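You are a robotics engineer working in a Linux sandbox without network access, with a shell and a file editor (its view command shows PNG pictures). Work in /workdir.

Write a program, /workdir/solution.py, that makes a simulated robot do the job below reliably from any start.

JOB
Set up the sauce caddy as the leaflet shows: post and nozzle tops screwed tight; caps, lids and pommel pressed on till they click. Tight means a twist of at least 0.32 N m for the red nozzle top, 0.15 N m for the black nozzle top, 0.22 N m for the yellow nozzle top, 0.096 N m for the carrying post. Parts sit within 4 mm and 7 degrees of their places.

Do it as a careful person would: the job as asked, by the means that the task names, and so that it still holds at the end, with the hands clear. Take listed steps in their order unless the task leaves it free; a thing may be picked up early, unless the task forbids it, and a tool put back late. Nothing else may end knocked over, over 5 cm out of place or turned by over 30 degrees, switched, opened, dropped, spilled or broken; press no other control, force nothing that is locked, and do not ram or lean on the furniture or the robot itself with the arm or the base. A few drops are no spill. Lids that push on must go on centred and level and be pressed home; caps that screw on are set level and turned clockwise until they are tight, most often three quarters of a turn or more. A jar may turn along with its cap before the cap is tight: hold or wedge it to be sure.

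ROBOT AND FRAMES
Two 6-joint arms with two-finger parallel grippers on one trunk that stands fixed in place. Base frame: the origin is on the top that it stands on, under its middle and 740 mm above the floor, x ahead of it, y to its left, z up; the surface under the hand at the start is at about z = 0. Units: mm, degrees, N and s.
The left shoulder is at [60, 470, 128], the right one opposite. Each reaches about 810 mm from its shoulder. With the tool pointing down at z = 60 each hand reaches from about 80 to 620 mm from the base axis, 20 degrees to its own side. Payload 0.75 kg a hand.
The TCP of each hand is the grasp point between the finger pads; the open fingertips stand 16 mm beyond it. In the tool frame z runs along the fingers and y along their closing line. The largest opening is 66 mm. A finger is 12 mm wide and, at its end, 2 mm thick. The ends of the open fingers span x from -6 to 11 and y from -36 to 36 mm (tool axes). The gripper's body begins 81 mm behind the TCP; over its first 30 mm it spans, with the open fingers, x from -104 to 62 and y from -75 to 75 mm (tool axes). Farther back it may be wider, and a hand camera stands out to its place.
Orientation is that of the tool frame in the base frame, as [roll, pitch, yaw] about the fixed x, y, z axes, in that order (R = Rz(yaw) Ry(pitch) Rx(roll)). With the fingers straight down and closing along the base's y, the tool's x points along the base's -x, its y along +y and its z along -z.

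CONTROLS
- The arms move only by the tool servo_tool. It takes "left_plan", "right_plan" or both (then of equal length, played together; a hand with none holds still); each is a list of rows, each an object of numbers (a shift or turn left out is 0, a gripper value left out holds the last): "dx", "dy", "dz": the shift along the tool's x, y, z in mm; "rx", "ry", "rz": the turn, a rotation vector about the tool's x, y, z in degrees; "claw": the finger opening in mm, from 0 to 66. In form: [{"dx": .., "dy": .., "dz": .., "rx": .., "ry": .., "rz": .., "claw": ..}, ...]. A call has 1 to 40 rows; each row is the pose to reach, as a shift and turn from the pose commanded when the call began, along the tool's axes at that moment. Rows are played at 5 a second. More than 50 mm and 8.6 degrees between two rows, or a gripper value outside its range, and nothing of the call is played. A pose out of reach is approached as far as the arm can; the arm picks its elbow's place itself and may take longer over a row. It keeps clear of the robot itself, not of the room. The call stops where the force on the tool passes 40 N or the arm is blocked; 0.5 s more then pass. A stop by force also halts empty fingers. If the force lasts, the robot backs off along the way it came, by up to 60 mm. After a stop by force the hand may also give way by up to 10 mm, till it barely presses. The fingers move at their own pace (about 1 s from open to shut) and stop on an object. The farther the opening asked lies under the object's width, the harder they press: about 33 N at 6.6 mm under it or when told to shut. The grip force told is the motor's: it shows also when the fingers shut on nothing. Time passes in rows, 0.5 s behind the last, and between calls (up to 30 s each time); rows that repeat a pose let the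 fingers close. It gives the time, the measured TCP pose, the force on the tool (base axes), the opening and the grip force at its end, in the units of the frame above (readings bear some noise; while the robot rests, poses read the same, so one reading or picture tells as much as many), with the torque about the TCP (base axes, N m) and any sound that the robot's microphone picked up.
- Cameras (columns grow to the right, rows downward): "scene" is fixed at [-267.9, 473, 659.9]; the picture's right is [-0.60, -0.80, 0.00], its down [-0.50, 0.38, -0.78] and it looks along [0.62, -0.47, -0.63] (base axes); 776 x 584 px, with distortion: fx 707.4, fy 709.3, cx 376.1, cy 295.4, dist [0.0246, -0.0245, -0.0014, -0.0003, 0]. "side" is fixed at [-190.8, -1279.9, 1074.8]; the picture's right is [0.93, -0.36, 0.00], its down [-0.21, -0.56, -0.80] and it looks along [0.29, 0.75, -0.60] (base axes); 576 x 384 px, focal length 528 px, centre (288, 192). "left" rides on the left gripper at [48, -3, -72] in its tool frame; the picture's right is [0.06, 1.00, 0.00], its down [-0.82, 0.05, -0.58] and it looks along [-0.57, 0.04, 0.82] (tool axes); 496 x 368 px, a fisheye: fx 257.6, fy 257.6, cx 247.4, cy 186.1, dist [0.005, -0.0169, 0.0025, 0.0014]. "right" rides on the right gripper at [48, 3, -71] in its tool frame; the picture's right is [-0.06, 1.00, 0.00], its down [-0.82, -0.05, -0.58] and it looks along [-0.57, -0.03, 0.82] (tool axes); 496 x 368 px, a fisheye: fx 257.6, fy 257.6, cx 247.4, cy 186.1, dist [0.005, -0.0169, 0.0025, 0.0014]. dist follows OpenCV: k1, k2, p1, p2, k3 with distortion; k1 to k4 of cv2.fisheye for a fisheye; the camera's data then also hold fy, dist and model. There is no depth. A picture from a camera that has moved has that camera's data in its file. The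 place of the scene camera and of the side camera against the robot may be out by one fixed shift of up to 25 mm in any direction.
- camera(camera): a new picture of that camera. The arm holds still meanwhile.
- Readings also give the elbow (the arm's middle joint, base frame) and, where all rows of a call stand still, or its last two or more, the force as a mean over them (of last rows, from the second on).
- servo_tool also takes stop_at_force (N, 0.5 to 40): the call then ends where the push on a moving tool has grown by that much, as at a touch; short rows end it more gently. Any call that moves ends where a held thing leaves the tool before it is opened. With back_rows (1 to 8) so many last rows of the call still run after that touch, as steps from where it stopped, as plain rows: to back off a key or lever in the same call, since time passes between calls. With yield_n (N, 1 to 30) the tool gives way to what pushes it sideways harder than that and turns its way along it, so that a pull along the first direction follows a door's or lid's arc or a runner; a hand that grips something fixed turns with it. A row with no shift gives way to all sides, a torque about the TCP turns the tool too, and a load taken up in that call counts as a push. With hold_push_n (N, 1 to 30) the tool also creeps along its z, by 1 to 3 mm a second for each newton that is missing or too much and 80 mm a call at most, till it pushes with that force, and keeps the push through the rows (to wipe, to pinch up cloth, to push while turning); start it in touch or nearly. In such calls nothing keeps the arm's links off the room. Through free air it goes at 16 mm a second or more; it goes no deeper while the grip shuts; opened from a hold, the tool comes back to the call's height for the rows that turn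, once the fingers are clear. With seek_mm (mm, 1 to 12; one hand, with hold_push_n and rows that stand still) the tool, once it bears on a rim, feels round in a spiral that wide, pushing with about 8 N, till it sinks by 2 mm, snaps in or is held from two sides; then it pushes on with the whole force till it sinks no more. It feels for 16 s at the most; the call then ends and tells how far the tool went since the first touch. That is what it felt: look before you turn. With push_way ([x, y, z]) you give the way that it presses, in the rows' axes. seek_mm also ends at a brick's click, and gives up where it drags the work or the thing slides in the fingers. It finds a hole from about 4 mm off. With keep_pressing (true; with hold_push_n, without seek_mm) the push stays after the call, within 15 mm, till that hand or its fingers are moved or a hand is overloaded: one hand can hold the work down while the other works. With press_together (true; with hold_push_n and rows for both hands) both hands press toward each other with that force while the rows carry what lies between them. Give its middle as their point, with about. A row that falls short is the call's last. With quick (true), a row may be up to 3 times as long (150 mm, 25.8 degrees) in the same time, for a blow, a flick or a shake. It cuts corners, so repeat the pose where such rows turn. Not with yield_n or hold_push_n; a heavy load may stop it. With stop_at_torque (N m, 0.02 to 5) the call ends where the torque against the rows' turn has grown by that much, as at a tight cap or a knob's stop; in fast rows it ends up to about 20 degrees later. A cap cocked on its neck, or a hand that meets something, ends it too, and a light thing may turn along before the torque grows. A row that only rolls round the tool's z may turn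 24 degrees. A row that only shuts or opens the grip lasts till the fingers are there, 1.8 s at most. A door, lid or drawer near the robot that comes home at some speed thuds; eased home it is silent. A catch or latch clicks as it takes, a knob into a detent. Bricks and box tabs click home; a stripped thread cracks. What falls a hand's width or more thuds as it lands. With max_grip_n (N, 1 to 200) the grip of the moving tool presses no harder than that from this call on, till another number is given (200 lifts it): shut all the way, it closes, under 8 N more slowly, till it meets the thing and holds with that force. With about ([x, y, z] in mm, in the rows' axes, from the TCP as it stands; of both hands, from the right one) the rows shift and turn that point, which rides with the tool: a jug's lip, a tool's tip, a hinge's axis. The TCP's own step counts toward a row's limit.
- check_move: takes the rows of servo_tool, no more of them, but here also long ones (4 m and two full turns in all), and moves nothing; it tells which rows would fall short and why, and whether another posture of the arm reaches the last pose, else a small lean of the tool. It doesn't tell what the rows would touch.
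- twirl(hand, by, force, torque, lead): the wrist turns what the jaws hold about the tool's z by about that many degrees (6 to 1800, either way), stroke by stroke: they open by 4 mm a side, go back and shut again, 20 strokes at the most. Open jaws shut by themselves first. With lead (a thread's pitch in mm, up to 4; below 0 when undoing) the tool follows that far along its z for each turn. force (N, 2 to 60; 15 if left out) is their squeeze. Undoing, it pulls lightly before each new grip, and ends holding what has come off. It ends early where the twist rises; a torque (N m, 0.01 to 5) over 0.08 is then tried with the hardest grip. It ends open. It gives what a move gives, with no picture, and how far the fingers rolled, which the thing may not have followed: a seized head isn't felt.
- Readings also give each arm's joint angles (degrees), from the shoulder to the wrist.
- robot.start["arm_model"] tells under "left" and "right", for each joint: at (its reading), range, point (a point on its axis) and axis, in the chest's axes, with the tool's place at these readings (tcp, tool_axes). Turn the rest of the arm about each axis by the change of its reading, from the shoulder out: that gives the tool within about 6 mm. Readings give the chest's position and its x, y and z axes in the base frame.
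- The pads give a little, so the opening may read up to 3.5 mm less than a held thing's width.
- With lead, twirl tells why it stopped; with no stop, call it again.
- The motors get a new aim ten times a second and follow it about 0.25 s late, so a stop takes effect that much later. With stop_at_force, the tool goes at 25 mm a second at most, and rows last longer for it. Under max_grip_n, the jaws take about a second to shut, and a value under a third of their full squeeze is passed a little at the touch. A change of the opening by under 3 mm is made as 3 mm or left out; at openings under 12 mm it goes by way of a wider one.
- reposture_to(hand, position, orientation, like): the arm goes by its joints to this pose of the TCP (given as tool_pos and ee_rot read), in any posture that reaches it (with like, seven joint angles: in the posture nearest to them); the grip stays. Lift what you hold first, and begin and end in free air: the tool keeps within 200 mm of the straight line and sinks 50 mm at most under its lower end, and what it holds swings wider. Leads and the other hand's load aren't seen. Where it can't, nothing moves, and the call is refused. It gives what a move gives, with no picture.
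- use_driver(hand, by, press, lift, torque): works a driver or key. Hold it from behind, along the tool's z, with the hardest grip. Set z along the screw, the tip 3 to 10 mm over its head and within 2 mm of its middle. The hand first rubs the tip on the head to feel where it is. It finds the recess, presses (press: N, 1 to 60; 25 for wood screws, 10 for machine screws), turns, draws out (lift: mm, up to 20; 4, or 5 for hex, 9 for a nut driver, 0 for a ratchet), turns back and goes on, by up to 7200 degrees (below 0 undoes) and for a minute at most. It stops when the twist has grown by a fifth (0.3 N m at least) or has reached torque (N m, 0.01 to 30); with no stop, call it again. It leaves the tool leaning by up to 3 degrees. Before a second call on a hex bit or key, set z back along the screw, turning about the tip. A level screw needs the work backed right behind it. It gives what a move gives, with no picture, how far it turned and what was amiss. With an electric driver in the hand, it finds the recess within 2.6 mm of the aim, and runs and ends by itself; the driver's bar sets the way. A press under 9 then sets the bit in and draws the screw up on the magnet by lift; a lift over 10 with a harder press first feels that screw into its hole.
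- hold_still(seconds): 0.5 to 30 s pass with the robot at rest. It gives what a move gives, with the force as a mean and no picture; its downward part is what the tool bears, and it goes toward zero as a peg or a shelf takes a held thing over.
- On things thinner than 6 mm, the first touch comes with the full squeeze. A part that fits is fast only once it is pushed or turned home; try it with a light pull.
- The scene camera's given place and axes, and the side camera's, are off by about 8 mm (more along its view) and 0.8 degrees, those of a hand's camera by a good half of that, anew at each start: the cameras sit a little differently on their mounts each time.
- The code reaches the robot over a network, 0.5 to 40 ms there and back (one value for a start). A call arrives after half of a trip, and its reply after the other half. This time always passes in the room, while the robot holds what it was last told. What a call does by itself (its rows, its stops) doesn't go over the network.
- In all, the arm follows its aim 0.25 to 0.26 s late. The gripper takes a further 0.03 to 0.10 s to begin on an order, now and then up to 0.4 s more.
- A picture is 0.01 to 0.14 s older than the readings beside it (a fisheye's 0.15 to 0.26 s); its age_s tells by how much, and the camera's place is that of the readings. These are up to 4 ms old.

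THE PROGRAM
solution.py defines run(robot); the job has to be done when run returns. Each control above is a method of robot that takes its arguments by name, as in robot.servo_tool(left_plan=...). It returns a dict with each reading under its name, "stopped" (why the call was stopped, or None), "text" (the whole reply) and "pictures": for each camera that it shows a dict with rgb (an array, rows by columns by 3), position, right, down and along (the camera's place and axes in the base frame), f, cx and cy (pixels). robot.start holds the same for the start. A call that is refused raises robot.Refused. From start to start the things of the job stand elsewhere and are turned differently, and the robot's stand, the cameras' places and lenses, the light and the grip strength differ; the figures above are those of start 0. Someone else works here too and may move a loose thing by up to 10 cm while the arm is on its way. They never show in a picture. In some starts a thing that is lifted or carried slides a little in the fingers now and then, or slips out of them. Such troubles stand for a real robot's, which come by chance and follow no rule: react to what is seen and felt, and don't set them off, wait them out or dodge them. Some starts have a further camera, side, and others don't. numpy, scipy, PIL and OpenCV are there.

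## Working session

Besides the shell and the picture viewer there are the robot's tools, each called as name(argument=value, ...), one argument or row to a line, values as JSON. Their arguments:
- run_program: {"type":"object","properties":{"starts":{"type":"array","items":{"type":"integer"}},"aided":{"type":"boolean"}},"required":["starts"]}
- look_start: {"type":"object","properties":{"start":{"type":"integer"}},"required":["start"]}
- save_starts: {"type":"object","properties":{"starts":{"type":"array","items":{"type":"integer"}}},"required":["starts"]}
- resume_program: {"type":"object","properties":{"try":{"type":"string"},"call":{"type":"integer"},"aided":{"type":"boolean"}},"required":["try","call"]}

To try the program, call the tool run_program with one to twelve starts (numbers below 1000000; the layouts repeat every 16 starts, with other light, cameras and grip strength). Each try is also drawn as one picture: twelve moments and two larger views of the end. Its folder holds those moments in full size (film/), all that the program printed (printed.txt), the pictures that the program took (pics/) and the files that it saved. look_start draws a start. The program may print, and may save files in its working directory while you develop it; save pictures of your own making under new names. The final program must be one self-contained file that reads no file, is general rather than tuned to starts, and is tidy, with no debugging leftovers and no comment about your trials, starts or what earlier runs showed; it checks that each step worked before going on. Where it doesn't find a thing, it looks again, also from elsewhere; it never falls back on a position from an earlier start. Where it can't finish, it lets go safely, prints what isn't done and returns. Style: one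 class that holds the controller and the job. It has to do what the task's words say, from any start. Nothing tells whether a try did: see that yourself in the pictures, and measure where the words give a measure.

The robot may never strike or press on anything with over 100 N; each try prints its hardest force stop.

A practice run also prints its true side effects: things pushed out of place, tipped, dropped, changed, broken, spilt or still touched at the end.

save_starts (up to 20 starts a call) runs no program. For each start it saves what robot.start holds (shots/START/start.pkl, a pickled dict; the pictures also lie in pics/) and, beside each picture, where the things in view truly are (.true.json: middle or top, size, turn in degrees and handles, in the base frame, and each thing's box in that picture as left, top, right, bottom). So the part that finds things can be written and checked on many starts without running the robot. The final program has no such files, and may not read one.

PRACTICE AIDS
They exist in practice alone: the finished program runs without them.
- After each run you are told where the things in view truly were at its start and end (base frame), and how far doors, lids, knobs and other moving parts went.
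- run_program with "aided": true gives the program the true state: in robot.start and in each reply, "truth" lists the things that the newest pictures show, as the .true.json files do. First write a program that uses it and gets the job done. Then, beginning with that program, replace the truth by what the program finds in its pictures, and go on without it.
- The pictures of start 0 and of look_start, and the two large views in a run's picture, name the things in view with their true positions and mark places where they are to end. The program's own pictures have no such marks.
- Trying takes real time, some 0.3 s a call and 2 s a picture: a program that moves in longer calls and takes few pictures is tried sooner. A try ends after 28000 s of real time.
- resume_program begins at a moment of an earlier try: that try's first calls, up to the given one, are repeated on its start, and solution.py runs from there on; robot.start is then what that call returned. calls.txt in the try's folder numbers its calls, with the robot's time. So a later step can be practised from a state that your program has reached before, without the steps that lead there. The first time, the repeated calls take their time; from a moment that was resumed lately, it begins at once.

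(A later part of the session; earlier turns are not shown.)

```bash
cd /workdir && cat src/a_geo.py src/b_vision.py
```

```text
"""Sets up the sauce caddy: post, bottles, nozzle tops, tip caps, pots, lids, spoons, pommel.

Lengths are in mm and angles in degrees. Places are given in the caddy's frame: its origin lies
on the table under the stud, and its axes are those of the base.
"""
import itertools
from types import SimpleNamespace

import cv2
import numpy as np
from scipy.sparse.csgraph import dijkstra
from scipy.spatial.transform import Rotation

SIDE = {'left': 1, 'right': -1}
OTHER = {'left': 'right', 'right': 'left'}
EX, EY, EZ = np.eye(3)
DOWN = np.diag([-1.0, 1.0, -1.0])
JOINT_LOW = np.array([-120, -95, 20, -150, 12, -170])
JOINT_HIGH = np.array([120, 66, 165, 150, 121, 170])
OPEN = 66.0


# ---------------------------------------------------------------- poses and arms

def unit(v):
    return v / (np.linalg.norm(v, axis=-1, keepdims=True) + 1e-12)


def turn(vector):
    """Rotation matrices of rotation vectors."""
    v = np.radians(np.asarray(vector, float))
    angle = np.linalg.norm(v, axis=-1)[..., None, None] / np.pi
    skew = np.cross(np.eye(3), v[..., None, :])
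    return np.eye(3) + np.sinc(angle) * skew + np.sinc(angle / 2) ** 2 / 2 * skew @ skew


def about(axis, angle):
    return turn(np.asarray(angle, float)[..., None] * axis)


def turn_vector(rotation):
    return Rotation.from_matrix(rotation).as_rotvec(degrees=True)


def swing(a, b):
    """The least rotation that takes direction a to direction b."""
    normal = np.cross(a, b)
    size = np.linalg.norm(normal)
    return about(normal / size if size > 1e-9 else EX, np.degrees(np.arctan2(size, a @ b)))


def pose(place=(0, 0, 0), rotation=np.eye(3)):
    shape = np.broadcast_shapes(np.shape(place)[:-1], np.shape(rotation)[:-2])
    out = np.zeros(shape + (4, 4))
    out[..., :3, :3], out[..., :3, 3], out[..., 3, 3] = rotation, place, 1
    return out


def inverse(frame):
    back = np.swapaxes(frame[..., :3, :3], -1, -2)
    return pose(-(back @ frame[..., :3, 3:])[..., 0], back)


def carry(frame, points):
    return points @ np.swapaxes(frame[..., :3, :3], -1, -2) + frame[..., None, :3, 3]


def nudged(frame, twist):
    """The frame shifted, and turned about its own origin, along the outer axes."""
    return pose(frame[..., :3, 3] + twist[..., :3], turn(twist[..., 3:]) @ frame[..., :3, :3])


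def twist_between(a, b):
    rotation = b[..., :3, :3] @ np.swapaxes(a[..., :3, :3], -1, -2)
    angles = turn_vector(rotation.reshape(-1, 3, 3)).reshape(rotation.shape[:-1])
    return np.concatenate([b[..., :3, 3] - a[..., :3, 3], angles], -1)


def raised(frame, height):
    return pose(np.asarray(height, float)[..., None] * EZ) @ frame


def facing(yaw, lean=0.0):
    """A tool that points down, leans by lean toward yaw, and whose camera looks toward yaw."""
    return about(EZ, yaw) @ about(EY, -np.asarray(lean, float)) @ DOWN


def shoulder(hand):
    return np.array([60.0, 470.0 * SIDE[hand], 128.0])


def arm_points(hand, q):
    """Elbow, wrist and tool axes at the joint angles q."""
    s = -SIDE[hand]
    upper = about(EZ, s * q[..., 0]) @ about(EY, q[..., 1])
    fore = upper @ about(EY, q[..., 2])
    elbow = shoulder(hand) + upper @ [59.55, 0, 300]
    tool = fore @ about(EZ, s * q[..., 3]) @ about(EY, q[..., 4]) @ about(EZ, s * q[..., 5])
    return elbow, elbow + 300 * fore[..., 2], tool


def forward(hand, q):
    _, wrist, tool = arm_points(hand, q)
    return pose(wrist + 200 * tool[..., 2], tool)


def backward(hand, frame):
    """Joint angles for tool poses, elbow up; NaN where the arm is too short."""
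    s, upper, kink = -SIDE[hand], np.hypot(59.55, 300), np.degrees(np.arctan2(59.55, 300))
    x, y, z = np.moveaxis(frame[..., :3, 3] - 200 * frame[..., :3, 2] - shoulder(hand), -1, 0)
    cosine = (x * x + y * y + z * z - upper ** 2 - 300 ** 2) / (600 * upper)
    bend = np.arccos(np.clip(cosine, -1, 1))
    waist = np.degrees(np.arctan2(y, x))
    lift = np.degrees(np.arctan2(np.hypot(x, y), z)
                      - np.arctan2(300 * np.sin(bend), upper + 300 * np.cos(bend)))
    bend = np.degrees(bend)
    w = np.swapaxes(about(EZ, waist) @ about(EY, lift + bend), -1, -2) @ frame[..., :3, :3]
    wrist = np.degrees([s * np.arctan2(w[..., 1, 2], w[..., 0, 2]),
                        np.arccos(np.clip(w[..., 2, 2], -1, 1)),
                        s * np.arctan2(w[..., 2, 1], -w[..., 2, 0])])
    q = np.stack([s * waist, lift - kink, bend + kink, *wrist], -1)
    return np.where((cosine > 1)[..., None], np.nan, q)


def joint_room(q):
    """How far the tightest joint is from its limit; negative for a pose out of reach."""
    return np.nan_to_num(np.minimum(q - JOINT_LOW, JOINT_HIGH - q).min(-1), nan=-99.0)
from a_geo import *
# ---------------------------------------------------------------- shapes

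CIRCLE = about(EZ, np.arange(0, 360, 9.0))[..., 0]


def lathe(*profile):
    """Corners of a convex body of revolution, from (radius, height) pairs."""
    return np.vstack([radius * CIRCLE + height * EZ for radius, height in profile])


def block(low, high):
    return np.array(np.meshgrid(*zip(low, high)), float).reshape(3, -1).T


BALL = lathe((0.5, -0.9), (1, -0.35), (1, 0.35), (0.5, 0.9))[::3]
TRAY = block((-99.8, -385.0, 2.6), (189.9, 394.7, 11.6))
PLATE = block((-84.7, -146.6, 14), (84.7, 156.7, 14))
TRAY_FLOOR, PLATE_TOP = 9.0, 15.0

# Each kind of part: its convex pieces as (radius, height) profiles.
PROFILES = {
    'post': [[(9, 0), (9, 158)], [(4.7, 158), (4.7, 171)]],
    'bottle': [[(22, 0), (23.8, 1.5), (23.8, 90), (16.3, 98.6)], [(15.8, 98), (15.8, 114)]],
    'nozzle': [[(19.6, 0), (19.9, 14.7), (18.2, 16)], [(7.9, 15.3), (3.8, 27.8)],
               [(3.8, 27.8), (3.8, 40.6), (2.4, 44)]],
    'cap': [[(7, 0), (7, 16), (5.5, 18)]],
    'pot': [[(24.6, 0), (24.9, 44)]],
    'lid': [[(28.2, 0), (28.5, 10.6), (26.7, 12)]],
    'spoon': [[(4, 0), (4, 70)], [(4, 69), (9, 75), (11, 85), (9, 95), (3, 101)]],
    'pommel': [[(12.8, 0), (12.8, 14)], [(13, 14), (18.7, 18.3), (18.9, 27.7), (13.3, 32.8)]]}
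BODIES = {kind: [lathe(*piece) for piece in pieces] for kind, pieces in PROFILES.items()}
BODIES['spoon'][1][:, 0] = BODIES['spoon'][1][:, 0] * 0.3
HEIGHT = {kind: pieces[-1][-1][1] for kind, pieces in PROFILES.items()}
RADIUS = {kind: max(r for piece in pieces for r, _ in piece) for kind, pieces in PROFILES.items()}

# Each colour: the mix of red, green and blue that shows its edges; hue, saturation, value.
COLOURS = {
    'red': ((1, -1.1, 0), (-20, 15), (0.38, 1), (25, 999)),
    'orange': ((1, -1.1, 0), (13, 32), (0.45, 1), (40, 999)),
    'brown': ((1, -1.25, 0), (18, 36), (0.36, 0.75), (40, 175)),
    'yellow': ((0.39, 0.39, -1), (33, 54), (0.45, 1), (25, 999)),
    'green': ((-0.94, 1, 0), (72, 170), (0.22, 1), (15, 999)),
    'blue': ((-1, 0, 1), (195, 245), (0.12, 1), (20, 190)),
    'black': ((-1 / 6, -1 / 6, -1 / 6), (-60, 300), (0, 0.5), (0, 92)),
    'pale': ((-0.4, -0.4, 1), (-60, 300), (0, 0.15), (100, 999))}
TRAY_COLOUR = np.array([210.0, 198.0, 160.0])


def skin(kind, step, stride):
    """Points all over a part."""
    return np.vstack([lathe(*np.linspace(a, b, 2 + int(b[1] - a[1]) // step))[::stride]
                      for piece in PROFILES[kind] for a, b in zip(piece, piece[1:])])


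def floor_at(points):
    """Height of the table, tray or plate under points."""
    height = np.zeros(np.shape(points)[:-1])
    for body, top in ((TRAY, TRAY_FLOOR), (PLATE, PLATE_TOP)):
        over = (points[..., :2] > body[0, :2]) & (points[..., :2] < body[-1, :2])
        height = np.where(over.all(-1), top, height)
    return height


def middle(part):
    return part.frame[:3, 3] + part.frame[:3, 2] * HEIGHT[part.kind] / 2


def bodies(part, frame=None):
    return [carry(part.frame if frame is None else frame, b) for b in BODIES[part.kind]]


def upright(axis):
    """The axes of a part whose z is axis and whose y is level."""
    heading = np.degrees(np.arctan2(axis[1], axis[0]))
    return about(EZ, heading) @ about(EY, np.degrees(np.arccos(np.clip(axis[2], -1, 1))))


def resting(kind, spots, axis):
    """Poses of a part that rests on the floor, its middle over spots and its axis as given."""
    rotation = upright(axis)
    corners = (np.vstack(BODIES[kind]) - HEIGHT[kind] / 2 * EZ) @ rotation.T
    height = floor_at(spots) - corners[:, 2].min()
    return pose(spots * [1, 1, 0] + height[..., None] * EZ - HEIGHT[kind] / 2 * axis, rotation)


# Outline of the +y finger as its camera sees it, with the jaws shut: start, end, samples.
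FINGER_EDGES = [((15.29, 17.61, -20), (8.44, 2.56, 14.2), 16),
                ((3.38, 0.0, 15.74), (0.07, 0.0, 15.64), 6),
                ((-2.54, 0.22, 12.97), (-25.58, 6.67, -50), 24)]
FINGER_BODY = [np.array([(8, 1.5, 17), (5, 0, 16), (-1.6, 0, 16), (-30, 7.5, -62), (-30, 30, -62),
                         (20, 28, -44), (20, 5, -44)], float),
               block((-30, 7.5, -75), (30, 32, -44))]


# ---------------------------------------------------------------- pictures

def project(view, points):
    """Pixels of points in a fisheye view."""
    c = (points - view.camera[:3, 3]) @ view.camera[:3, :3]
    radius = np.hypot(c[..., 0], c[..., 1]) + 1e-9
    angle = np.arctan2(radius, c[..., 2])
    bent = angle * np.polyval(view.lens, np.minimum(angle, 1.4) ** 2)
    return view.centre + view.focus * c[..., :2] * (bent / radius)[..., None]


def sample(image, pixels, smooth=False):
    """Values of an image at pixels; zero outside of it."""
    flat = pixels.reshape(-1, 2).astype(np.float32)
    grid = np.resize(flat, (len(flat) // 1000 + 1, 1000, 2))
    values = cv2.remap(image, grid, None, cv2.INTER_LINEAR if smooth else cv2.INTER_NEAREST)
    return values.ravel()[:len(flat)].reshape(pixels.shape[:-1])


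def outline(view, corners, step=3.0):
    """Points on the outline of a convex body, about step pixels apart, and their tangents."""
    rays = unit(corners - view.camera[:3, 3])
    below = (rays[:, 2] < -0.02).all()
    frame = swing(EZ, unit(np.array([1e-3, 0, -1])) if below else unit(rays.mean(0)))
    local = rays @ frame
    if local[:, 2].min() < 0.015:
        return np.zeros((0, 3)), np.zeros((0, 3))
    flat = (1000 * local[:, :2] / local[:, 2:]).astype(np.float32)
    first = cv2.convexHull(flat, returnPoints=False)[:, 0]
    second = np.roll(first, -1)
    lengths = np.linalg.norm(rays[first] - rays[second], axis=1) * view.focus[0]
    ends = np.cumsum(lengths)
    along = np.arange(step / 2, ends[-1], step)
    side = np.searchsorted(ends, along)
    a, b = corners[first[side]], corners[second[side]]
    share = 1 - (ends[side] - along) / lengths[side]
    near, far = (np.linalg.norm(end - view.camera[:3, 3], axis=1) for end in (a, b))
    share = share * near / (share * near + (1 - share) * far)
    return a + (b - a) * share[:, None], unit(b - a)


def silhouette(view, bodies, grow=0):
    """Mask of the pixels that convex bodies cover."""
    mask = np.zeros(view.rgb.shape[:2], np.uint8)
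    for corners in bodies:
        points = outline(view, corners, 2.0)[0]
        points = points[unit(points - view.camera[:3, 3]) @ view.camera[:3, 2] > -0.3]
        if len(points) > 2:
            cv2.fillPoly(mask, [np.round(16 * project(view, points)).astype(np.int32)], 1, shift=4)
    return cv2.dilate(mask, np.ones((2 * grow + 1,) * 2, np.uint8))


def find_edges(view, points, tangents, image, usable, reach, contrast):
    """Looks across an outline for the place where the image falls off.

    Gives the points whose edge was found, how far outside it lies in pixels, and by how many
    pixels a shift of the point would move it outward.
    """
    if not len(points):
        return np.zeros((0, 3)), np.zeros(0), np.zeros((0, 3))
    pixels = project(view, points)
    slopes = np.stack([project(view, points + 0.05 * e) - pixels for e in np.eye(3)], -1) / 0.05
    normals = unit((slopes @ tangents[..., None])[..., 0])[:, ::-1] * [1, -1]
    steps = np.arange(-reach - 2, reach + 2.01, 0.5)
    across = pixels[:, None] + steps[:, None] * normals[:, None]
    kernel = np.array([[1, 1, 1, 0.6, 0, -0.6, -1, -1, -1]]) / 3.6
    fall = cv2.filter2D(sample(image, across, True), -1, kernel)[:, 4:-4]
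    seen = sample(usable, across) > 0
    fall, steps = fall * (seen[:, :-8] & seen[:, 8:]), steps[4:-4]
    peak = np.zeros_like(fall, bool)
    peak[:, 1:-1] = (fall[:, 1:-1] >= fall[:, :-2]) & (fall[:, 1:-1] >= fall[:, 2:])
    best = np.argmax(peak * fall * np.exp(-0.35 * (steps / reach) ** 2), 1).clip(1, len(steps) - 2)
    rows = np.arange(len(best))
    a, b, c = (fall[rows, best + k] for k in (-1, 0, 1))
    offsets = steps[best] + 0.25 * np.clip((a - c) / (a - 2 * b + c - 1e-9), -2, 2)
    found = peak[rows, best] & (b > contrast) & (a > 0) & (c > 0)
    return points[found], offsets[found], (normals[:, None] @ slopes)[found, 0]


def edge_equations(edges, pivot, spread):
    """Robust normal equations for the twist about pivot that lays outlines on their edges."""
    points, offsets, slopes = (np.concatenate(column) for column in zip(*edges))
    jacobian = np.hstack([slopes, np.radians(np.cross(points - pivot, slopes))])
    trust = 1 / (1 + (offsets / spread) ** 2) ** 2
    weighted = jacobian.T * trust / spread ** 2
    return weighted @ jacobian, weighted @ offsets, int((abs(offsets) < 1).sum())


def channel(view, mix):
    return cv2.GaussianBlur(view.rgb.astype(np.float32) @ np.float32(mix), (0, 0), 0.5)


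YELLOWNESS, DARKNESS = np.array([0.5, 0.5, -1]), np.array([-1, -1, -1]) / 6


def finger_outline(gap):
    points, tangents = [], []
    for side in (1, -1):
        for start, end, count in FINGER_EDGES:
            points.append((np.linspace(start, end, count) + gap / 2 * EY) * [1, side, 1])
            tangents.append(np.tile(unit(np.subtract(start, end)) * [side, 1, side], (count, 1)))
    return np.vstack(points), np.vstack(tangents)


def finger_bodies(gap):
    return [(corners + gap / 2 * EY) * [1, side, 1] for corners in FINGER_BODY for side in (1, -1)]


def fit_mount(view, mount):
    """Camera pose in the tool frame, and its information, from the outline of the fingers."""
    view = SimpleNamespace(**{**vars(view), 'camera': mount})
    dark, usable = channel(view, DARKNESS), np.ones(view.rgb.shape[:2], np.uint8)
    points, tangents = finger_outline(view.gap)
    along = unit(project(view, points + tangents) - project(view, points))
    outward = 4 * along[:, ::-1] * [1, -1]
    shifts = np.mgrid[-20:20.1:1.5, -20:20.1:1.5, -15:15.1:3].reshape(3, -1).T @ mount[:3, :3].T
    pixels = project(view, points - shifts[:, None])
    fall = sample(dark, pixels - outward) - sample(dark, pixels + outward)
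    view.camera = pose(shifts[np.clip(fall, -10, 25).sum(1).argmax()]) @ mount
    prior = np.diag(1 / np.array([8, 8, 8, 0.4, 0.4, 0.4]) ** 2)
    for reach in (10, 8, 6, 4, 3, 3):
        edges = [find_edges(view, points, tangents, dark, usable, reach, 10)]
        weight, pull, _ = edge_equations(edges, view.camera[:3, 3], reach / 4)
        pull = -pull + prior @ twist_between(view.camera, mount)
        view.camera = nudged(view.camera, np.linalg.solve(weight + prior, pull))
    return view.camera, weight


def search_tray(view):
    """The level shift of the camera that lays the tray's pattern best on the picture."""
    cell, reach = 5.0, 36
    x, y = np.meshgrid(np.arange(-330, 420, cell), np.arange(-630, 630, cell), indexing='ij')
    pixels = project(view, np.stack([x, y, np.full_like(x, TRAY_FLOOR)], -1))
    tint = channel(view, YELLOWNESS) / (channel(view, -2 * DARKNESS) + 30)
    seen = sample(view.free, pixels) > 0
    tint = sample(tint, pixels)
    tint = np.clip(tint, *np.percentile(tint[seen], [15, 92]))
    tint = (tint - tint[seen].mean()) * seen
    inside = [(x > b[0, 0]) & (x < b[-1, 0]) & (y > b[0, 1]) & (y < b[-1, 1]) for b in (TRAY, PLATE)]
    pattern = np.float32(inside[0] & ~inside[1])[reach:-reach, reach:-reach]
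    match = cv2.matchTemplate(np.float32(tint), pattern, cv2.TM_CCORR)
    return -cell * np.append(np.array(np.unravel_index(match.argmax(), match.shape)) - reach, 0)


def fit_camera(view, usable, prior, reaches):
    """Moves the view's camera till tray and plate lie on their edges.

    Gives the information that the edges hold on its pose, and how many of them agree.
    """
    yellow, start = channel(view, YELLOWNESS), view.camera
    for reach in reaches:
        edges = [find_edges(view, *outline(view, body, 4.0), sign * yellow, usable, reach, 7)
                 for body, sign in ((TRAY, 1), (PLATE, -1))]
        weight, pull, agree = edge_equations(edges, view.camera[:3, 3], reach / 4)
        pull = -pull + prior @ twist_between(view.camera, start)
        view.camera = nudged(view.camera, np.linalg.solve(weight + prior, pull))
    return weight, agree


def colour_mask(view, colour):
    if colour not in view.masks:
        smooth = cv2.GaussianBlur(view.rgb, (0, 0), 0.7) * np.float32(view.gain)
        view.hsv = cv2.cvtColor(smooth, cv2.COLOR_RGB2HSV)
        view.hsv[..., 0] = (view.hsv[..., 0] + 60) % 360 - 60
        low, high = np.array(COLOURS[colour][1:]).T
        view.masks[colour] = np.uint8(((view.hsv >= low) & (view.hsv <= high)).all(-1))
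    return view.masks[colour]


def shaded(view, pieces, usable):
    """A copy of the view in which black means dark for the light that falls around these bodies."""
    black, shape = colour_mask(view, 'black'), silhouette(view, pieces)
    light, wide = view.hsv[..., 2], cv2.dilate(shape, np.ones((25, 25), np.uint8))
    inside, around = light[(wide & usable & black) > 0], light[((wide - shape) & usable) > 0]
    if len(inside) > 20 and len(around) > 20:
        black = black & (light < 0.45 * np.percentile(inside, 20) + 0.55 * np.median(around))
    return SimpleNamespace(**{**vars(view), 'masks': {'black': black}})


def agreement(part, frame, views, usables):
    """How well a part at this pose explains the patch of its colour: 1 at best."""
    hits, counts, size = np.zeros(2), np.zeros(2), 0
    for view, usable in zip(views, usables):
        shape, colour = silhouette(view, bodies(part, frame)), colour_mask(view, part.colour)
        inner = cv2.erode(shape, np.ones((3, 3), np.uint8))
        near, far = (cv2.dilate(shape, np.ones((k, k), np.uint8)) for k in (3, 9))
        for k, zone in enumerate((inner & usable, (far - near) & usable)):
            hits[k] += np.count_nonzero(zone & colour)
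            counts[k] += np.count_nonzero(zone)
        size += np.count_nonzero(inner)
    inside, around = hits / (counts + 5)
    return (inside - around) * min(1.0, 4 * counts[0] / (size + 1))


def outer_outline(view, pieces, step):
    """The outline of several convex pieces together."""
    outlines = []
    for k, piece in enumerate(pieces):
        points, tangents = outline(view, piece, step)
        outer = sample(silhouette(view, pieces[:k] + pieces[k + 1:]), project(view, points)) == 0
        outlines.append((points[outer], tangents[outer]))
    return [np.vstack(column) for column in zip(*outlines)]


def best_trial(part, trials, views, usables):
    """Of poses that lie close together, the one whose outline best encloses the part's colour."""
    frame, scores = trials[len(trials) // 2], np.zeros(len(trials))
    for view, usable in zip(views, usables):
        points, tangents = outer_outline(view, bodies(part, frame), 3.0)
        if len(points) > 8:
            chosen = np.linspace(0, len(points) - 1, min(len(points), 70)).astype(int)
            points, rays = points[chosen], points[chosen] - view.camera[:3, 3]
            pixel = np.linalg.norm(rays, axis=1)[:, None] / view.focus[0]
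            outward = unit(np.cross(tangents[chosen], rays)) * np.maximum(0.9, 1.2 * pixel)
            vote = np.float32(usable) * (np.float32(colour_mask(view, part.colour)) * 2 - 1)
            for out in (-2.5, -1, 1, 2.5):
                probes = carry(trials @ inverse(frame), points + out * outward)
                scores -= np.sign(out) * sample(vote, project(view, probes)).mean(1) / 4
    return scores.max(), trials[scores.argmax()]


def fit_part(part, frame, views, usables, spread, axes=np.eye(3), reaches=(6, 4, 3, 3), pivot=None):
    """The pose near frame that lays the part's outline on its edges, and the share that agrees.

    spread tells how far it may shift along and turn about the given axes.
    """
    both = np.kron(np.eye(2), axes)
    prior = both @ np.diag(1 / np.square(spread)) @ both.T
    images = [channel(view, COLOURS[part.colour][0] * view.gain) for view in views]
    offset = pose(EZ * HEIGHT[part.kind] / 2 if pivot is None else pivot)
    start = centre = frame @ offset
    for reach in reaches:
        pieces, edges, seen = bodies(part, centre @ inverse(offset)), [], 0
        for view, image, usable in zip(views, images, usables):
            points, tangents = outer_outline(view, pieces, 2.5)
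            edges.append(find_edges(view, points, tangents, image, usable, reach, 7))
            seen += np.count_nonzero(sample(cv2.erode(usable, np.ones((5, 5))), project(view, points)))
        weight, pull, agree = edge_equations(edges, centre[:3, 3], reach / 4)
        pull = pull + prior @ twist_between(centre, start)
        centre = nudged(centre, np.linalg.solve(weight + prior, pull))
    return centre @ inverse(offset), agree / (seen + 5)


def near_end(frame, view):
    """Of a cap's end that faces the camera: its outward direction, how squarely it is seen, and
    how light its middle is beside the cap's body."""
    eye, centre = view.camera[:3, 3], carry(frame, HEIGHT['cap'] / 2 * EZ[None])[0]
    outward = frame[:3, 2] * np.sign(frame[:3, 2] @ (eye - centre))
    end = centre + HEIGHT['cap'] / 2 * outward
    light = view.rgb.max(-1).astype(np.float32)
    middle_light = np.median(sample(light, project(view, end + 2 * CIRCLE @ frame[:3, :3].T), True))
    body = cv2.erode(silhouette(view, [carry(frame, BODIES['cap'][0])]), np.ones((3, 3), np.uint8))
    return outward, outward @ unit(eye - end), middle_light / (np.percentile(light[body > 0], 60) + 1)


def likely_poses(part, views, usables, spots, axes, count=4):
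    """The resting poses, over spots, at which most of the part lies on its colour."""
    hull = skin(part.kind, 30, 11)
    hull = hull[np.hypot(hull[:, 0], hull[:, 1]) > 0.6 * RADIUS[part.kind]]
    hull = (hull - hull.mean(0)) * 0.88 + hull.mean(0)
    votes = [np.float32(usable) * (np.float32(colour_mask(view, part.colour)) * 2 - 1)
             for view, usable in zip(views, usables)]
    scores, frames = [], []
    for axis in axes:
        trials = resting(part.kind, spots, axis)
        cores = carry(trials, hull.mean(0)[None])[:, 0]
        trials = trials[sum(sample(vote, project(view, cores))
                            for view, vote in zip(views, votes)) > 0]
        points = carry(trials, hull)
        scores.append(sum(sample(vote, project(view, points)).mean(-1)
                          for view, vote in zip(views, votes)))
        frames.append(trials)
    scores, frames, best = np.concatenate(scores), np.concatenate(frames), []
    centres = carry(frames, hull.mean(0)[None])[:, 0]
    while len(best) < count and len(scores) and scores.max() > 0:
        top = scores.argmax()
        best.append(frames[top])
        scores[np.linalg.norm(centres - centres[top], axis=1) < 1.5 * RADIUS[part.kind] + 5] = 0
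    return best
```

```bash
cd /workdir && cat src/c_sense.py src/d_move.py
```

```text
from b_vision import *
# ---------------------------------------------------------------- the robot and its job

# An arm's model: joint offsets, sag at shoulder and elbow, camera mount, origin of the caddy.
MODEL_GUESS = np.array([0, 0, 0, 0, 0, 0, 0.04, 0.04, 0, 0, 0, 0, 0, 0, 280, -30, 0])
MODEL_SPREAD = np.array([0.8, 0.4, 0.4, 2.5, 2, 2.5, 0.1, 0.15, 6, 6, 6, 0.4, 0.4, 0.4, 200, 200, 1.5])
POSE_NOISE = np.diag(np.array([0.35, 0.35, 0.35, 0.07, 0.07, 0.07]) ** 2)
MOUNT_NOISE = np.diag(np.array([0.2, 0.2, 0.2, 0.1, 0.1, 0.15]) ** 2)


def softened(weight, noise):
    return np.linalg.solve(np.eye(6) + weight @ noise, weight)


def joint_errors(model, q):
    errors = np.broadcast_to(model[:6], q.shape).copy()
    fore = np.sin(np.radians(q[..., 1] + q[..., 2]))
    errors[..., 1] += model[6] * (np.sin(np.radians(q[..., 1] + 11)) + fore) / 1.5
    errors[..., 2] += model[7] * fore
    return errors


SAUCES = {'red': 120, 'black': 40, 'yellow': -40}
RELISHES = {'green': 120, 'orange': 40, 'blue': -40}
SPOONS = {'first': ((150, 115), (55, -118)), 'second': ((150, 65), (0, -118)),
          'third': ((150, 15), (-55, -118))}
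POST_STAND = (150, -55)
# The caddy's own rings, sockets, holders and stud: x, y, radius, top.
FIXTURES = ([(50, y, 28.7, 43) for y in SAUCES.values()]
            + [(-50, y, 29.5, 29) for y in RELISHES.values()]
            + [(*holder, 9, 31) for holder, _ in SPOONS.values()]
            + [(*socket, 8.5, 45) for _, socket in SPOONS.values()] + [(0, 0, 3, 27)])
# The feet of the arms and of the camera pole, in the base frame.
FEET = [(60, 470, 102, 75), (60, -470, 102, 75), (0, 0, 52, 100)]
POLE = np.array([(0, 0, 60), (-200, 0, 690.0)])
LYING = about(EZ, np.arange(0, 360, 30.0))[..., 0]


def first(pair):
    return pair[0]


def level_grid(radius, step):
    count = int(radius / step)
    return step * np.mgrid[-count:count + 1, -count:count + 1, 0:1].reshape(3, -1).T


class Sense:
    def __init__(self, robot):
        self.robot, self.now = robot, robot.start
        self.arms = {hand: SimpleNamespace(model=MODEL_GUESS.copy(), mount=None, fingers=None,
                                           sights=[], aim=self.reading(hand), adrift=True,
                                           drift=np.zeros(6), way=np.zeros(6), held=None,
                                           parked=True, busy=False) for hand in SIDE}
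        self.parts = {}
        self.gains = {hand: np.ones(3) for hand in SIDE}
        for kind, colours in (('bottle', ('red', 'yellow', 'black')), ('pot', RELISHES),
                              ('lid', RELISHES), ('nozzle', SAUCES), ('pommel', ['brown']),
                              ('cap', SAUCES)):
            for colour in colours:
                self.add_part(f'{colour} {kind}', kind, colour)
        self.add_part('post', 'post', 'pale', pose([*POST_STAND, TRAY_FLOOR]))
        for name, (holder, _) in SPOONS.items():
            self.add_part(f'{name} spoon', 'spoon', 'pale', pose([*holder, TRAY_FLOOR]))

    def add_part(self, name, kind, colour, frame=None):
        self.parts[name] = SimpleNamespace(name=name, kind=kind, colour=colour, frame=frame,
                                           in_hand=None, done=False)

    def standing_about(self, *except_for):
        """The parts whose places are known and that no hand holds."""
        return [part for part in self.parts.values() if part.frame is not None
                and part.in_hand is None and not any(part is other for other in except_for)]

    # ------------------------------------------------------------ readings and calibration

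    def reading(self, hand):
        rotation = Rotation.from_euler('xyz', self.now[hand + '_ee_rot'], degrees=True)
        return pose(self.now[hand + '_tool_pos'], rotation.as_matrix())

    def joints(self, hand):
        return backward(hand, self.reading(hand))

    def gap(self, hand):
        return self.now[hand + '_finger_gap']

    def modelled(self, hand, q, model):
        return pose(-model[14:]) @ forward(hand, q + joint_errors(model, q))

    def tool(self, hand):
        """Where the tool truly is."""
        return self.modelled(hand, self.joints(hand), self.arms[hand].model)

    def joints_for(self, hand, frames):
        """The joint readings at which the tool truly is at these poses."""
        arm = self.arms[hand]
        q = backward(hand, pose(arm.model[14:]) @ frames)
        return q - joint_errors(arm.model, q)

    def calibrate(self, hand):
        """Fits the arm's model to all camera poses that were measured so far."""
        arm = self.arms[hand]
        q, cameras, weights = (np.array(column) for column in zip(*arm.sights))
        weights = np.concatenate([weights, [arm.fingers[1]]])

        def misfit(model):
            mount = nudged(arm.mount, model[8:14])
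            return np.vstack([twist_between(cameras, self.modelled(hand, q, model) @ mount),
                              twist_between(arm.fingers[0], mount)])

        prior = np.diag(1 / MODEL_SPREAD ** 2)
        for step in range(4):
            error = misfit(arm.model)
            slopes = np.stack([misfit(arm.model + 0.01 * e) - error for e in np.eye(17)], -1) / 0.01
            size = np.einsum('ni,nij,nj->n', error, weights, error)
            trust = 1 / (1 + size / 12) if step else np.ones(len(size))
            weighted = np.swapaxes(slopes, 1, 2) @ weights * trust[:, None, None]
            pull = (weighted @ error[..., None]).sum(0)[:, 0] + prior @ (arm.model - MODEL_GUESS)
            arm.model = arm.model - np.linalg.solve((weighted @ slopes).sum(0) + prior, pull)

    def snap(self, hand):
        """A picture of a hand's camera, in the tool's frame."""
        arm = self.arms[hand]
        shot = self.robot.camera(camera=hand)['pictures'][hand]
        view = SimpleNamespace(rgb=shot['rgb'], hand=hand, gap=self.gap(hand), masks={},
                               focus=np.array([shot['f'], shot['fy']]),
                               centre=np.array([shot['cx'], shot['cy']]),
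                               lens=np.append(np.flip(shot['dist']), 1))
        axes = np.array([shot['right'], shot['down'], shot['along']]).T
        camera = pose(shot['position'], Rotation.from_matrix(axes).as_matrix())
        if arm.mount is None:
            arm.mount = inverse(self.reading(hand)) @ camera
        if len(arm.sights) == 0:
            mount, weight = fit_mount(view, arm.mount)
            arm.fingers = mount, softened(weight, MOUNT_NOISE)
            arm.model[8:14] = twist_between(arm.mount, mount)
        view.q = backward(hand, camera @ inverse(arm.mount))
        view.camera = nudged(arm.mount, arm.model[8:14])
        rows, columns = np.indices(view.rgb.shape[:2])
        rim = np.hypot(columns - view.centre[0], rows - view.centre[1]) > 262
        rim[:2] = rim[-2:] = rim[:, :2] = rim[:, -2:] = True
        view.free = np.uint8(~rim & (silhouette(view, finger_bodies(view.gap), 2) == 0))
        return view

    def place_view(self, view):
        arm = self.arms[view.hand]
        view.tool = self.modelled(view.hand, view.q, arm.model)
        view.camera = view.tool @ nudged(arm.mount, arm.model[8:14])

    def look(self, hand):
        """Takes a picture and improves the calibration with the tray and plate in it."""
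        arm, view = self.arms[hand], self.snap(hand)
        self.place_view(view)
        things = [b for part in self.standing_about() for b in bodies(part)] + self.held_bodies(view)
        usable = view.free & (1 - silhouette(view, things, 3))
        if not arm.sights:
            view.camera = pose(search_tray(view)) @ view.camera
            spread, reaches, needed = [30, 30, 8, 3, 3, 3], (25, 25, 20, 20, 15, 15, 10, 10), 140
        elif len(arm.sights) < 4:
            spread, reaches, needed = [5, 5, 3, 1, 1, 1], (16, 16, 12, 10), 60
        else:
            spread, reaches, needed = [2, 2, 2, 0.5, 0.5, 0.5], (), 30
        prior = np.diag(1 / np.square(spread))
        weight, view.agree = fit_camera(view, usable, prior, reaches + (7, 5, 4, 3, 3))
        if view.agree >= needed:
            arm.sights.append((view.q, view.camera, softened(weight, POSE_NOISE)))
            self.calibrate(hand)
        self.place_view(view)
        bare = silhouette(view, [TRAY]) & usable & (1 - silhouette(view, [PLATE], 4))
        if np.count_nonzero(bare) > 3000 and view.agree >= needed:
            tray = np.median(view.rgb[bare > 0], axis=0)
            gain = TRAY_COLOUR / tray
            if tray.max() > 245:
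                gain = self.gains[hand] / self.gains[hand][2] * gain[2]
            self.gains[hand] = gain
        view.gain = self.gains[hand]
        return view

    # ------------------------------------------------------------ finding things

    def held_bodies(self, view):
        part = self.arms[view.hand].held
        return [] if part is None else bodies(part, view.tool @ part.in_hand)

    def usable(self, view, part):
        """The pixels where no other known thing hides the part or could be taken for it."""
        eye, hiding = view.camera[:3, 3], [] if part.in_hand is not None else self.held_bodies(view)
        distance = np.inf if part.frame is None else np.linalg.norm(middle(part) - eye)
        for other in self.standing_about(part):
            alike = other.colour == part.colour or part.colour in ('black', 'brown')
            if alike or np.linalg.norm(middle(other) - eye) < distance and other.colour != 'pale':
                hiding += bodies(other)
        if part.colour == 'black':
            origin = self.arms[view.hand].model[14:]
            hiding += [lathe((r, 0), (r, top)) + [x, y, 0] - origin for x, y, r, top in FEET]
            elbow = arm_points(view.hand, view.q)[0]
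            for a, b, r in ((*POLE, 24), (shoulder(view.hand), elbow, 50),
                            (shoulder(view.hand) - 90 * EZ, shoulder(view.hand), 62),
                            (shoulder(view.hand) - [190, 0, 90], shoulder(view.hand) - 90 * EZ, 62)):
                joints = np.linspace(a, b, 4) - origin
                hiding += [np.vstack([r * BALL + c, r * BALL + d]) for c, d in zip(joints, joints[1:])]
            hiding += [lathe((6, 30), (6, 45)) + [*socket, 0] for _, socket in SPOONS.values()]
        return view.free & (1 - silhouette(view, hiding, 1))

    def search(self, part, views, spots, axes):
        """The best resting pose for a part in these views, and how well it agrees with them."""
        usables = [self.usable(view, part) for view in views]
        found = [self.search_near(part, views, usables, frame, [frame[:3, 2]], 9.0)
                 for frame in likely_poses(part, views, usables, spots, axes)]
        return max(found, key=first, default=(0.0, None))

    def search_near(self, part, views, usables, frame, axes, radius):
        """The same within a radius around a pose."""
        if part.colour == 'black':
            views = [shaded(view, bodies(part, frame), usable) for view, usable in zip(views, usables)]
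        spots = carry(frame, HEIGHT[part.kind] / 2 * EZ[None]) + level_grid(radius, 1.5)
        rough = [best_trial(part, resting(part.kind, spots, axis), views, usables) for axis in axes]
        found = []
        for _, frame in sorted(rough, key=first)[-3:]:
            spread = [20, 20, 0.15, 0.01, 0.01, 30 if abs(frame[2, 2]) < 0.7 else 0.01]
            frame, share = fit_part(part, frame, views, usables, spread)
            found.append(((agreement(part, frame, views, usables) + share) / 2, frame))
        return max(found, key=first)
from c_sense import *


def box_points(low, high, step=14.0):
    """Points on the faces of a box."""
    axes = [np.linspace(a, b, int(np.ceil((b - a) / step)) + 1) for a, b in zip(low, high)]
    points = np.array(np.meshgrid(*axes)).reshape(3, -1).T
    return points[((points == low) | (points == high)).any(1)]


def finger_points():
    """Points on the +y finger with the jaws shut."""
    sections = [(16, -2, 6, 0, 2), (11, -4, 9, 0.5, 4.5), (5, -6, 11, 1, 7), (-3, -9, 12, 2, 10.5),
                (-12, -12, 14, 3, 14.5), (-22, -16, 16, 4, 19), (-33, -20, 19, 5, 23),
                (-44, -24, 22, 6, 27), (-55, -28, 30, 7, 30), (-67, -30, 30, 7, 31)]
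    return np.array([(x, y, z) for z, x0, x1, y0, y1 in sections
                     for x in np.linspace(x0, x1, 3 + (z < -20)) for y in (y0, y1)])


FINGER_POINTS = finger_points()
HAND_POINTS = np.vstack([box_points((-28, -75, -110), (30, 75, -81)),
                         box_points((38, -16, -92), (62, 16, -62)),
                         box_points((-104, -23, -135), (-58, 23, -85), 16),
                         box_points((-58, -20, -140), (-28, 20, -110), 20),
                         box_points((-34, -38, -170), (36, 38, -110), 20)])
STIFFNESS = np.array([0.75, 5.0, 4.4, 0.18, 0.65, 0.18])  # N m a degree
LEVEL, PLUNGE = [0, 4], [1, 2]  # the joints that shift the tool sideways, and up or down


def cylinder_distance(points, radius, low, high):
    side = np.hypot(points[..., 0], points[..., 1]) - radius
    end = np.maximum(low - points[..., 2], points[..., 2] - high)
    return np.hypot(np.maximum(side, 0), np.maximum(end, 0)) + np.minimum(np.maximum(side, end), 0)


def rod_distance(points, a, b):
    share = np.clip((points - a) @ (b - a) / ((b - a) @ (b - a)), 0, 1)
    return np.linalg.norm(points - a - share[..., None] * (b - a), axis=-1)


def eased(count):
    share = np.arange(1, count + 1) / count
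    return 0.55 * share + 0.45 * share ** 2 * (3 - 2 * share)


def joint_play(q):
    """By how much the joints sag under their aim, and by how much friction holds them back."""
    upper = np.radians(q[1])
    out = (59.55 * np.cos(upper) + 300 * np.sin(upper) + 300 * np.sin(upper + np.radians(q[2]))) / 100
    return (np.array([0, 0.05 - 0.23 * out, -0.45, 0, 0, 0]),
            np.array([0.12, 0.1 + 0.13 * out, 0.36, 0.14, 0.18, 0.12]))


class Trouble(Exception):
    """A step went wrong in a way that a new attempt may mend."""


class Move(Sense):
    # ------------------------------------------------------------ clearance

    def hand_points(self, gap):
        finger = FINGER_POINTS + gap / 2 * EY
        return np.vstack([finger, finger * [1, -1, 1], HAND_POINTS])

    def clearance(self, hand, q, gap, load=None, ignore=()):
        """Least distance between the arm, at each row of joint readings, and all else.

        load is a part and its pose in the tool frame; it counts as a piece of the arm.
        """
        arm = self.arms[hand]
        origin = arm.model[14:]
        elbow, wrist, axes = arm_points(hand, q + joint_errors(arm.model, q))
        local = self.hand_points(gap)
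        if load is not None:
            local = np.vstack([local, carry(load[1], skin(load[0].kind, 14, 4))])
            ignore = (*ignore, load[0])
        points = carry(pose(wrist + 200 * axes[..., 2] - origin, axes), local)
        fore = wrist[:, None] + (elbow - wrist)[:, None] * np.linspace(0, 1, 9)[:, None] - origin
        points = np.concatenate([points, fore], 1)
        radii = np.append(np.zeros(len(local)), [42, 42, 36, 33, 33, 36, 40, 45, 50])
        x, y, z = np.moveaxis(points, -1, 0)
        shelf = np.stack([148 - x, y + 90, abs(z - 425) - 12], -1)
        leaflet = np.stack([0.89 * (200 + 0.5 * z - x), abs(y) - 235, z - 285], -1)
        away = np.minimum(shelf.max(-1), leaflet.max(-1))
        low_by_design = np.append(10 * (local[:, 2] > -20), np.zeros(9))
        away = np.minimum(away, np.minimum(390 - x, z - floor_at(points) + low_by_design))
        away = np.minimum(away, rod_distance(points + origin, *POLE) - 24)
        least = (away - radii).min(1)
        solids = [(pose(origin * -1 + [x, y, 0]), r, 0, top) for x, y, r, top in FEET]
        solids += [(pose(shoulder(hand) * [1, 1, 0] - origin), 62, 0, 175)]
        solids += [(pose([x, y, 0]), r, 0, top) for x, y, r, top in FIXTURES]
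        for part in self.standing_about(*ignore):
            solids += [(part.frame, max(r for r, _ in piece), piece[0][1], piece[-1][1])
                       for piece in PROFILES[part.kind]]
        low, high = points.min(1) - 45, points.max(1) + 45
        for frame, radius, bottom, top in solids:
            ends = carry(frame, np.array([bottom * EZ, top * EZ]))
            near = ((high > ends.min(0) - radius) & (low < ends.max(0) + radius)).all(1)
            if near.any():
                inside = carry(inverse(frame), points[near])
                away = cylinder_distance(inside, radius, bottom, top) - radii
                least[near] = np.minimum(least[near], away.min(1))
        other = OTHER[hand]
        station = (self.joints(other) if self.arms[other].busy
                   else self.joints_for(other, self.rest_pose(other)))
        elbow, wrist, axes = arm_points(other, station)
        for a, b, radius in ((elbow, wrist, 45), (wrist, wrist + 200 * axes[:, 2], 45),
                             (wrist + 85 * axes[:, 2], wrist + 90 * axes[:, 2], 110)):
            away = rod_distance(points[:, ::5] + origin, a, b) - radius - radii[::5]
            least = np.minimum(least, away.min(1))
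        return least

    def load(self, hand):
        part = self.arms[hand].held
        return None if part is None else (part, part.in_hand)

    def stretch(self, hand, a, b, step=8.0):
        """Joint readings from a to b, so dense that nothing on the hand skips more than step."""
        size = abs(b - a) @ np.radians([500, 500, 400, 150, 250, 110]) * 0.7
        return np.linspace(a, b, int(size / step) + 2)

    def route(self, hand, start, goal, gap, margin):
        """Corners of a clear path through joint space, or None."""
        load = self.load(hand)
        ends = self.clearance(hand, np.array([start, goal]), gap, load)
        ends_at = forward(hand, np.array([start, goal]))

        def clear(a, b):
            q = self.stretch(hand, a, b)
            apart = np.linalg.norm(forward(hand, q)[:, None, :3, 3] - ends_at[:, :3, 3], axis=-1)
            wanted = np.minimum(margin, (ends - 1.5 + 0.15 * apart).min(1))
            return all((self.clearance(hand, q[k], gap, load) >= wanted[k]).all()
                       for k in (slice(None, None, 6), slice(None)))

        def drawn_back(q):
            frame = forward(hand, q)
            inward = unit((shoulder(hand) - frame[:3, 3]) * [1, 1, 0])
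            shifts = [up * EZ + back * inward for up in (25, 55, 90, 140, 200)
                      for back in (0, 25, 60, 110, 170)]
            shifts += [-far * frame[:3, 2] for far in (40, 90)]
            shifts += [far * frame[:3, 0] * [1, 1, 0] for far in (-70, -30, 30, 70)]
            trials = backward(hand, pose(np.array(shifts)) @ frame)
            trials = trials[joint_room(trials) > 0]
            return trials[self.clearance(hand, trials, gap, load) > margin] if len(trials) else trials

        if clear(start, goal):
            return [goal]
        home = self.joints_for(hand, self.rest_pose(hand))
        nodes = np.vstack([start, goal, drawn_back(start), drawn_back(goal), home,
                           np.append(home[:5], start[5]), np.append(home[:5], goal[5])])
        costs = (abs(nodes[:, None] - nodes) * [1.5, 1.5, 1, 1, 1, 1]).max(-1) + 12
        checked = {(0, 1): False}
        costs[0, 1] = np.inf
        for _ in range(250):
            total, before = dijkstra(np.where(np.isinf(costs), 0, costs), indices=0,
                                     return_predecessors=True)
            if np.isinf(total[1]):
                break
            chain = [1]
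            while chain[0] != 0:
                chain.insert(0, before[chain[0]])
            for edge in zip(chain, chain[1:]):
                if edge not in checked:
                    checked[edge] = clear(*nodes[list(edge)])
                if not checked[edge]:
                    costs[edge] = np.inf
                    break
            else:
                return list(nodes[chain[1:]])
        return None

    def rest_pose(self, hand):
        return pose(np.array([235, 300 * SIDE[hand], 290]) - self.arms[hand].model[14:], DOWN)

    # ------------------------------------------------------------ moving

    def call(self, tool, **arguments):
        self.now = getattr(self.robot, tool)(**arguments)
        return self.now

    def anchor(self, hand):
        """Makes the robot's commanded pose known again, in free air."""
        arm = self.arms[hand]
        try:
            self.call('reposture_to', hand=hand,
                      position=[float(v) for v in self.now[hand + '_tool_pos']],
                      orientation=[float(v) for v in self.now[hand + '_ee_rot']])
        except self.robot.Refused:
            pass

    def send(self, hand, aims, claw=None, **options):
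        """Plays commanded poses; tells whether all of them were played."""
        arm, poses = self.arms[hand], [self.arms[hand].aim]
        for aim in aims:
            twist = twist_between(poses[-1], aim)
            count = int(max(np.linalg.norm(twist[:3]) / 48, np.linalg.norm(twist[3:]) / 8.0)) + 1
            poses += list(nudged(poses[-1], np.arange(1, count + 1)[:, None] / count * twist))
        poses = np.array(poses[1:])
        while len(poses):
            rows = twist_between(np.eye(4), inverse(arm.aim) @ poses[:40])
            jumps = np.linalg.norm(np.diff(rows[:, 3:], axis=0), axis=1)
            rows = rows[:1 + np.append(jumps > 8.55, True).argmax()]
            plan = [dict(zip(('dx', 'dy', 'dz', 'rx', 'ry', 'rz'), map(float, row))) for row in rows]
            if claw is not None:
                plan[0]['claw'] = float(np.clip(claw, 0, OPEN))
            reply = self.call('servo_tool', **{hand + '_plan': plan}, **options)
            arm.aim, poses = poses[len(rows) - 1], poses[len(rows):]
            if reply['stopped'] or 'out of reach' in reply['text']:
                arm.aim, arm.adrift = self.reading(hand), True
                return False
        return True

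    def follow(self, hand, path, rest=0, free=True, strain=0.0, **options):
        """Leads the joints through these readings, with an aim ahead to beat their friction.

        In free air it learns from where they end how far off their aim is just now.
        """
        arm, aims = self.arms[hand], []
        start = held = self.joints(hand)
        way, run = arm.way * [0, 0.8, 0.8, 0, 0, 0], np.zeros(6)
        for q in path:
            step = np.where(abs(q - held) > 0.02, q - held, 0)
            run = np.where(step * run < 0, 0, run) + step
            way, held = np.where(run, np.sign(run), way), held + step
            sag, friction = joint_play(q)
            aims.append(forward(hand, q + sag + arm.drift + way * friction + strain))
        played, arm.way = self.send(hand, aims + aims[-1:] * rest, **options), np.sign(way)
        if played and free:
            lead, moved = backward(hand, arm.aim) - self.joints(hand) - sag, self.joints(hand) - start
            arm.drift = np.where((moved * way > 0.05) | (abs(run) > 0.8),
                                 lead - np.sign(way) * friction,
                                 np.clip(arm.drift, lead - friction, lead + friction))
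        return played

    def steer(self, hand, goal, point, joints, force=(0, 0, 0), **options):
        """One step of some joints that takes a point on the tool to where the goal has it."""
        q, model, spot = self.joints(hand), self.arms[hand].model, pose(point)
        here = self.modelled(hand, q, model) @ spot
        levers = twist_between(here, self.modelled(hand, q + 0.01 * np.eye(6), model) @ spot) / 0.01
        weights = np.array([1, 1, 1 if 1 in joints else 0, 0.1, 0.1, 0.05])
        error = twist_between(self.tool(hand) @ spot, goal @ spot)
        q[joints] += np.linalg.lstsq((levers[joints] * weights).T, error * weights, rcond=None)[0]
        strain = np.degrees(levers[:, :3] @ force) / 1000 / STIFFNESS
        return self.follow(hand, [q], strain=strain, **options)

    def travel(self, hand, goal, claw=None, rest=1):
        """Takes the tool to a pose by a path that is clear of everything."""
        arm, other = self.arms[hand], self.arms[OTHER[hand]]
        if not (other.parked or other.busy):
            self.park(OTHER[hand])
        arm.parked = False
        if arm.adrift:
            arm.aim, arm.adrift = self.reading(hand), False
            self.anchor(hand)
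        arm.drift = 0.6 * arm.drift
        here, there = self.joints(hand), self.joints_for(hand, goal)
        gap = max(self.gap(hand), claw or 0)
        routes = (self.route(hand, here, there, gap, margin) for margin in (14, 8, 3))
        corners = joint_room(there) > -1 and next(filter(None, routes), None)
        if not corners:
            raise Trouble('no clear way for the arm')
        path = []
        for a, b in zip([here] + corners, corners):
            whole = forward(hand, np.linspace(a, b, 9))
            steps = 8 * twist_between(whole[:-1], whole[1:])
            count = max(np.linalg.norm(steps[:, :3], axis=1).max() / 34,
                        np.linalg.norm(steps[:, 3:], axis=1).max() / 6.2, abs(b - a).max() / 9)
            path += list(a + (b - a) * eased(int(count) + 1)[:, None])
        if not self.follow(hand, path, claw=claw, rest=rest):
            raise Trouble('the arm was stopped on its way')

    def park(self, hand):
        self.travel(hand, self.rest_pose(hand), rest=0)
        self.arms[hand].parked = True

    def slide(self, hand, goal, step=12.0, **options):
        """Takes the tool to a pose in a straight line."""
        here = self.tool(hand)
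        twist = twist_between(here, goal)
        count = int(max(np.linalg.norm(twist[:3]) / step, np.linalg.norm(twist[3:]) / 5)) + 1
        path = self.joints_for(hand, nudged(here, eased(count)[:, None] * twist))
        if not (joint_room(path) > -5).all():
            raise Trouble('a pose is out of reach')
        return self.follow(hand, path, **options)

    def miss(self, hand, goal, point=10 * EZ):
        """How far a point that rides with the tool is from where the goal would have it."""
        return carry(self.tool(hand), point[None])[0] - carry(goal, point[None])[0]

    def settle(self, hand, goal, point=10 * EZ, within=(0.5, 0.5, 0.8), tries=8):
        """Corrects the tool till that point is where the goal has it."""
        for _ in range(tries):
            if (abs(self.miss(hand, goal, point)) < within).all():
                break
            self.slide(hand, goal)
        return self.miss(hand, goal, point)

    def claw(self, hand, opening, rows=2, **options):
        self.send(hand, [self.arms[hand].aim] * rows, claw=opening, **options)
        return self.gap(hand)

    def roll(self, hand, by, step=20.0, rest=0, **options):
        """Turns the last joint alone, clockwise as seen along the tool; tells if it got there."""
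        arm = self.arms[hand]
        count = int(np.ceil(abs(by) / step))
        rows = [{'rz': float(by * min(k + 1, count) / count)} for k in range(count + rest)]
        stopped = self.call('servo_tool', **{hand + '_plan': rows}, **options)['stopped']
        arm.aim = self.reading(hand) if stopped else arm.aim @ pose(rotation=about(EZ, by))
        return not stopped

    def twist(self, hand):
        """The torque with which the wrist turns clockwise."""
        return -float(self.reading(hand)[:3, 2] @ self.now[hand + '_moment'])
```

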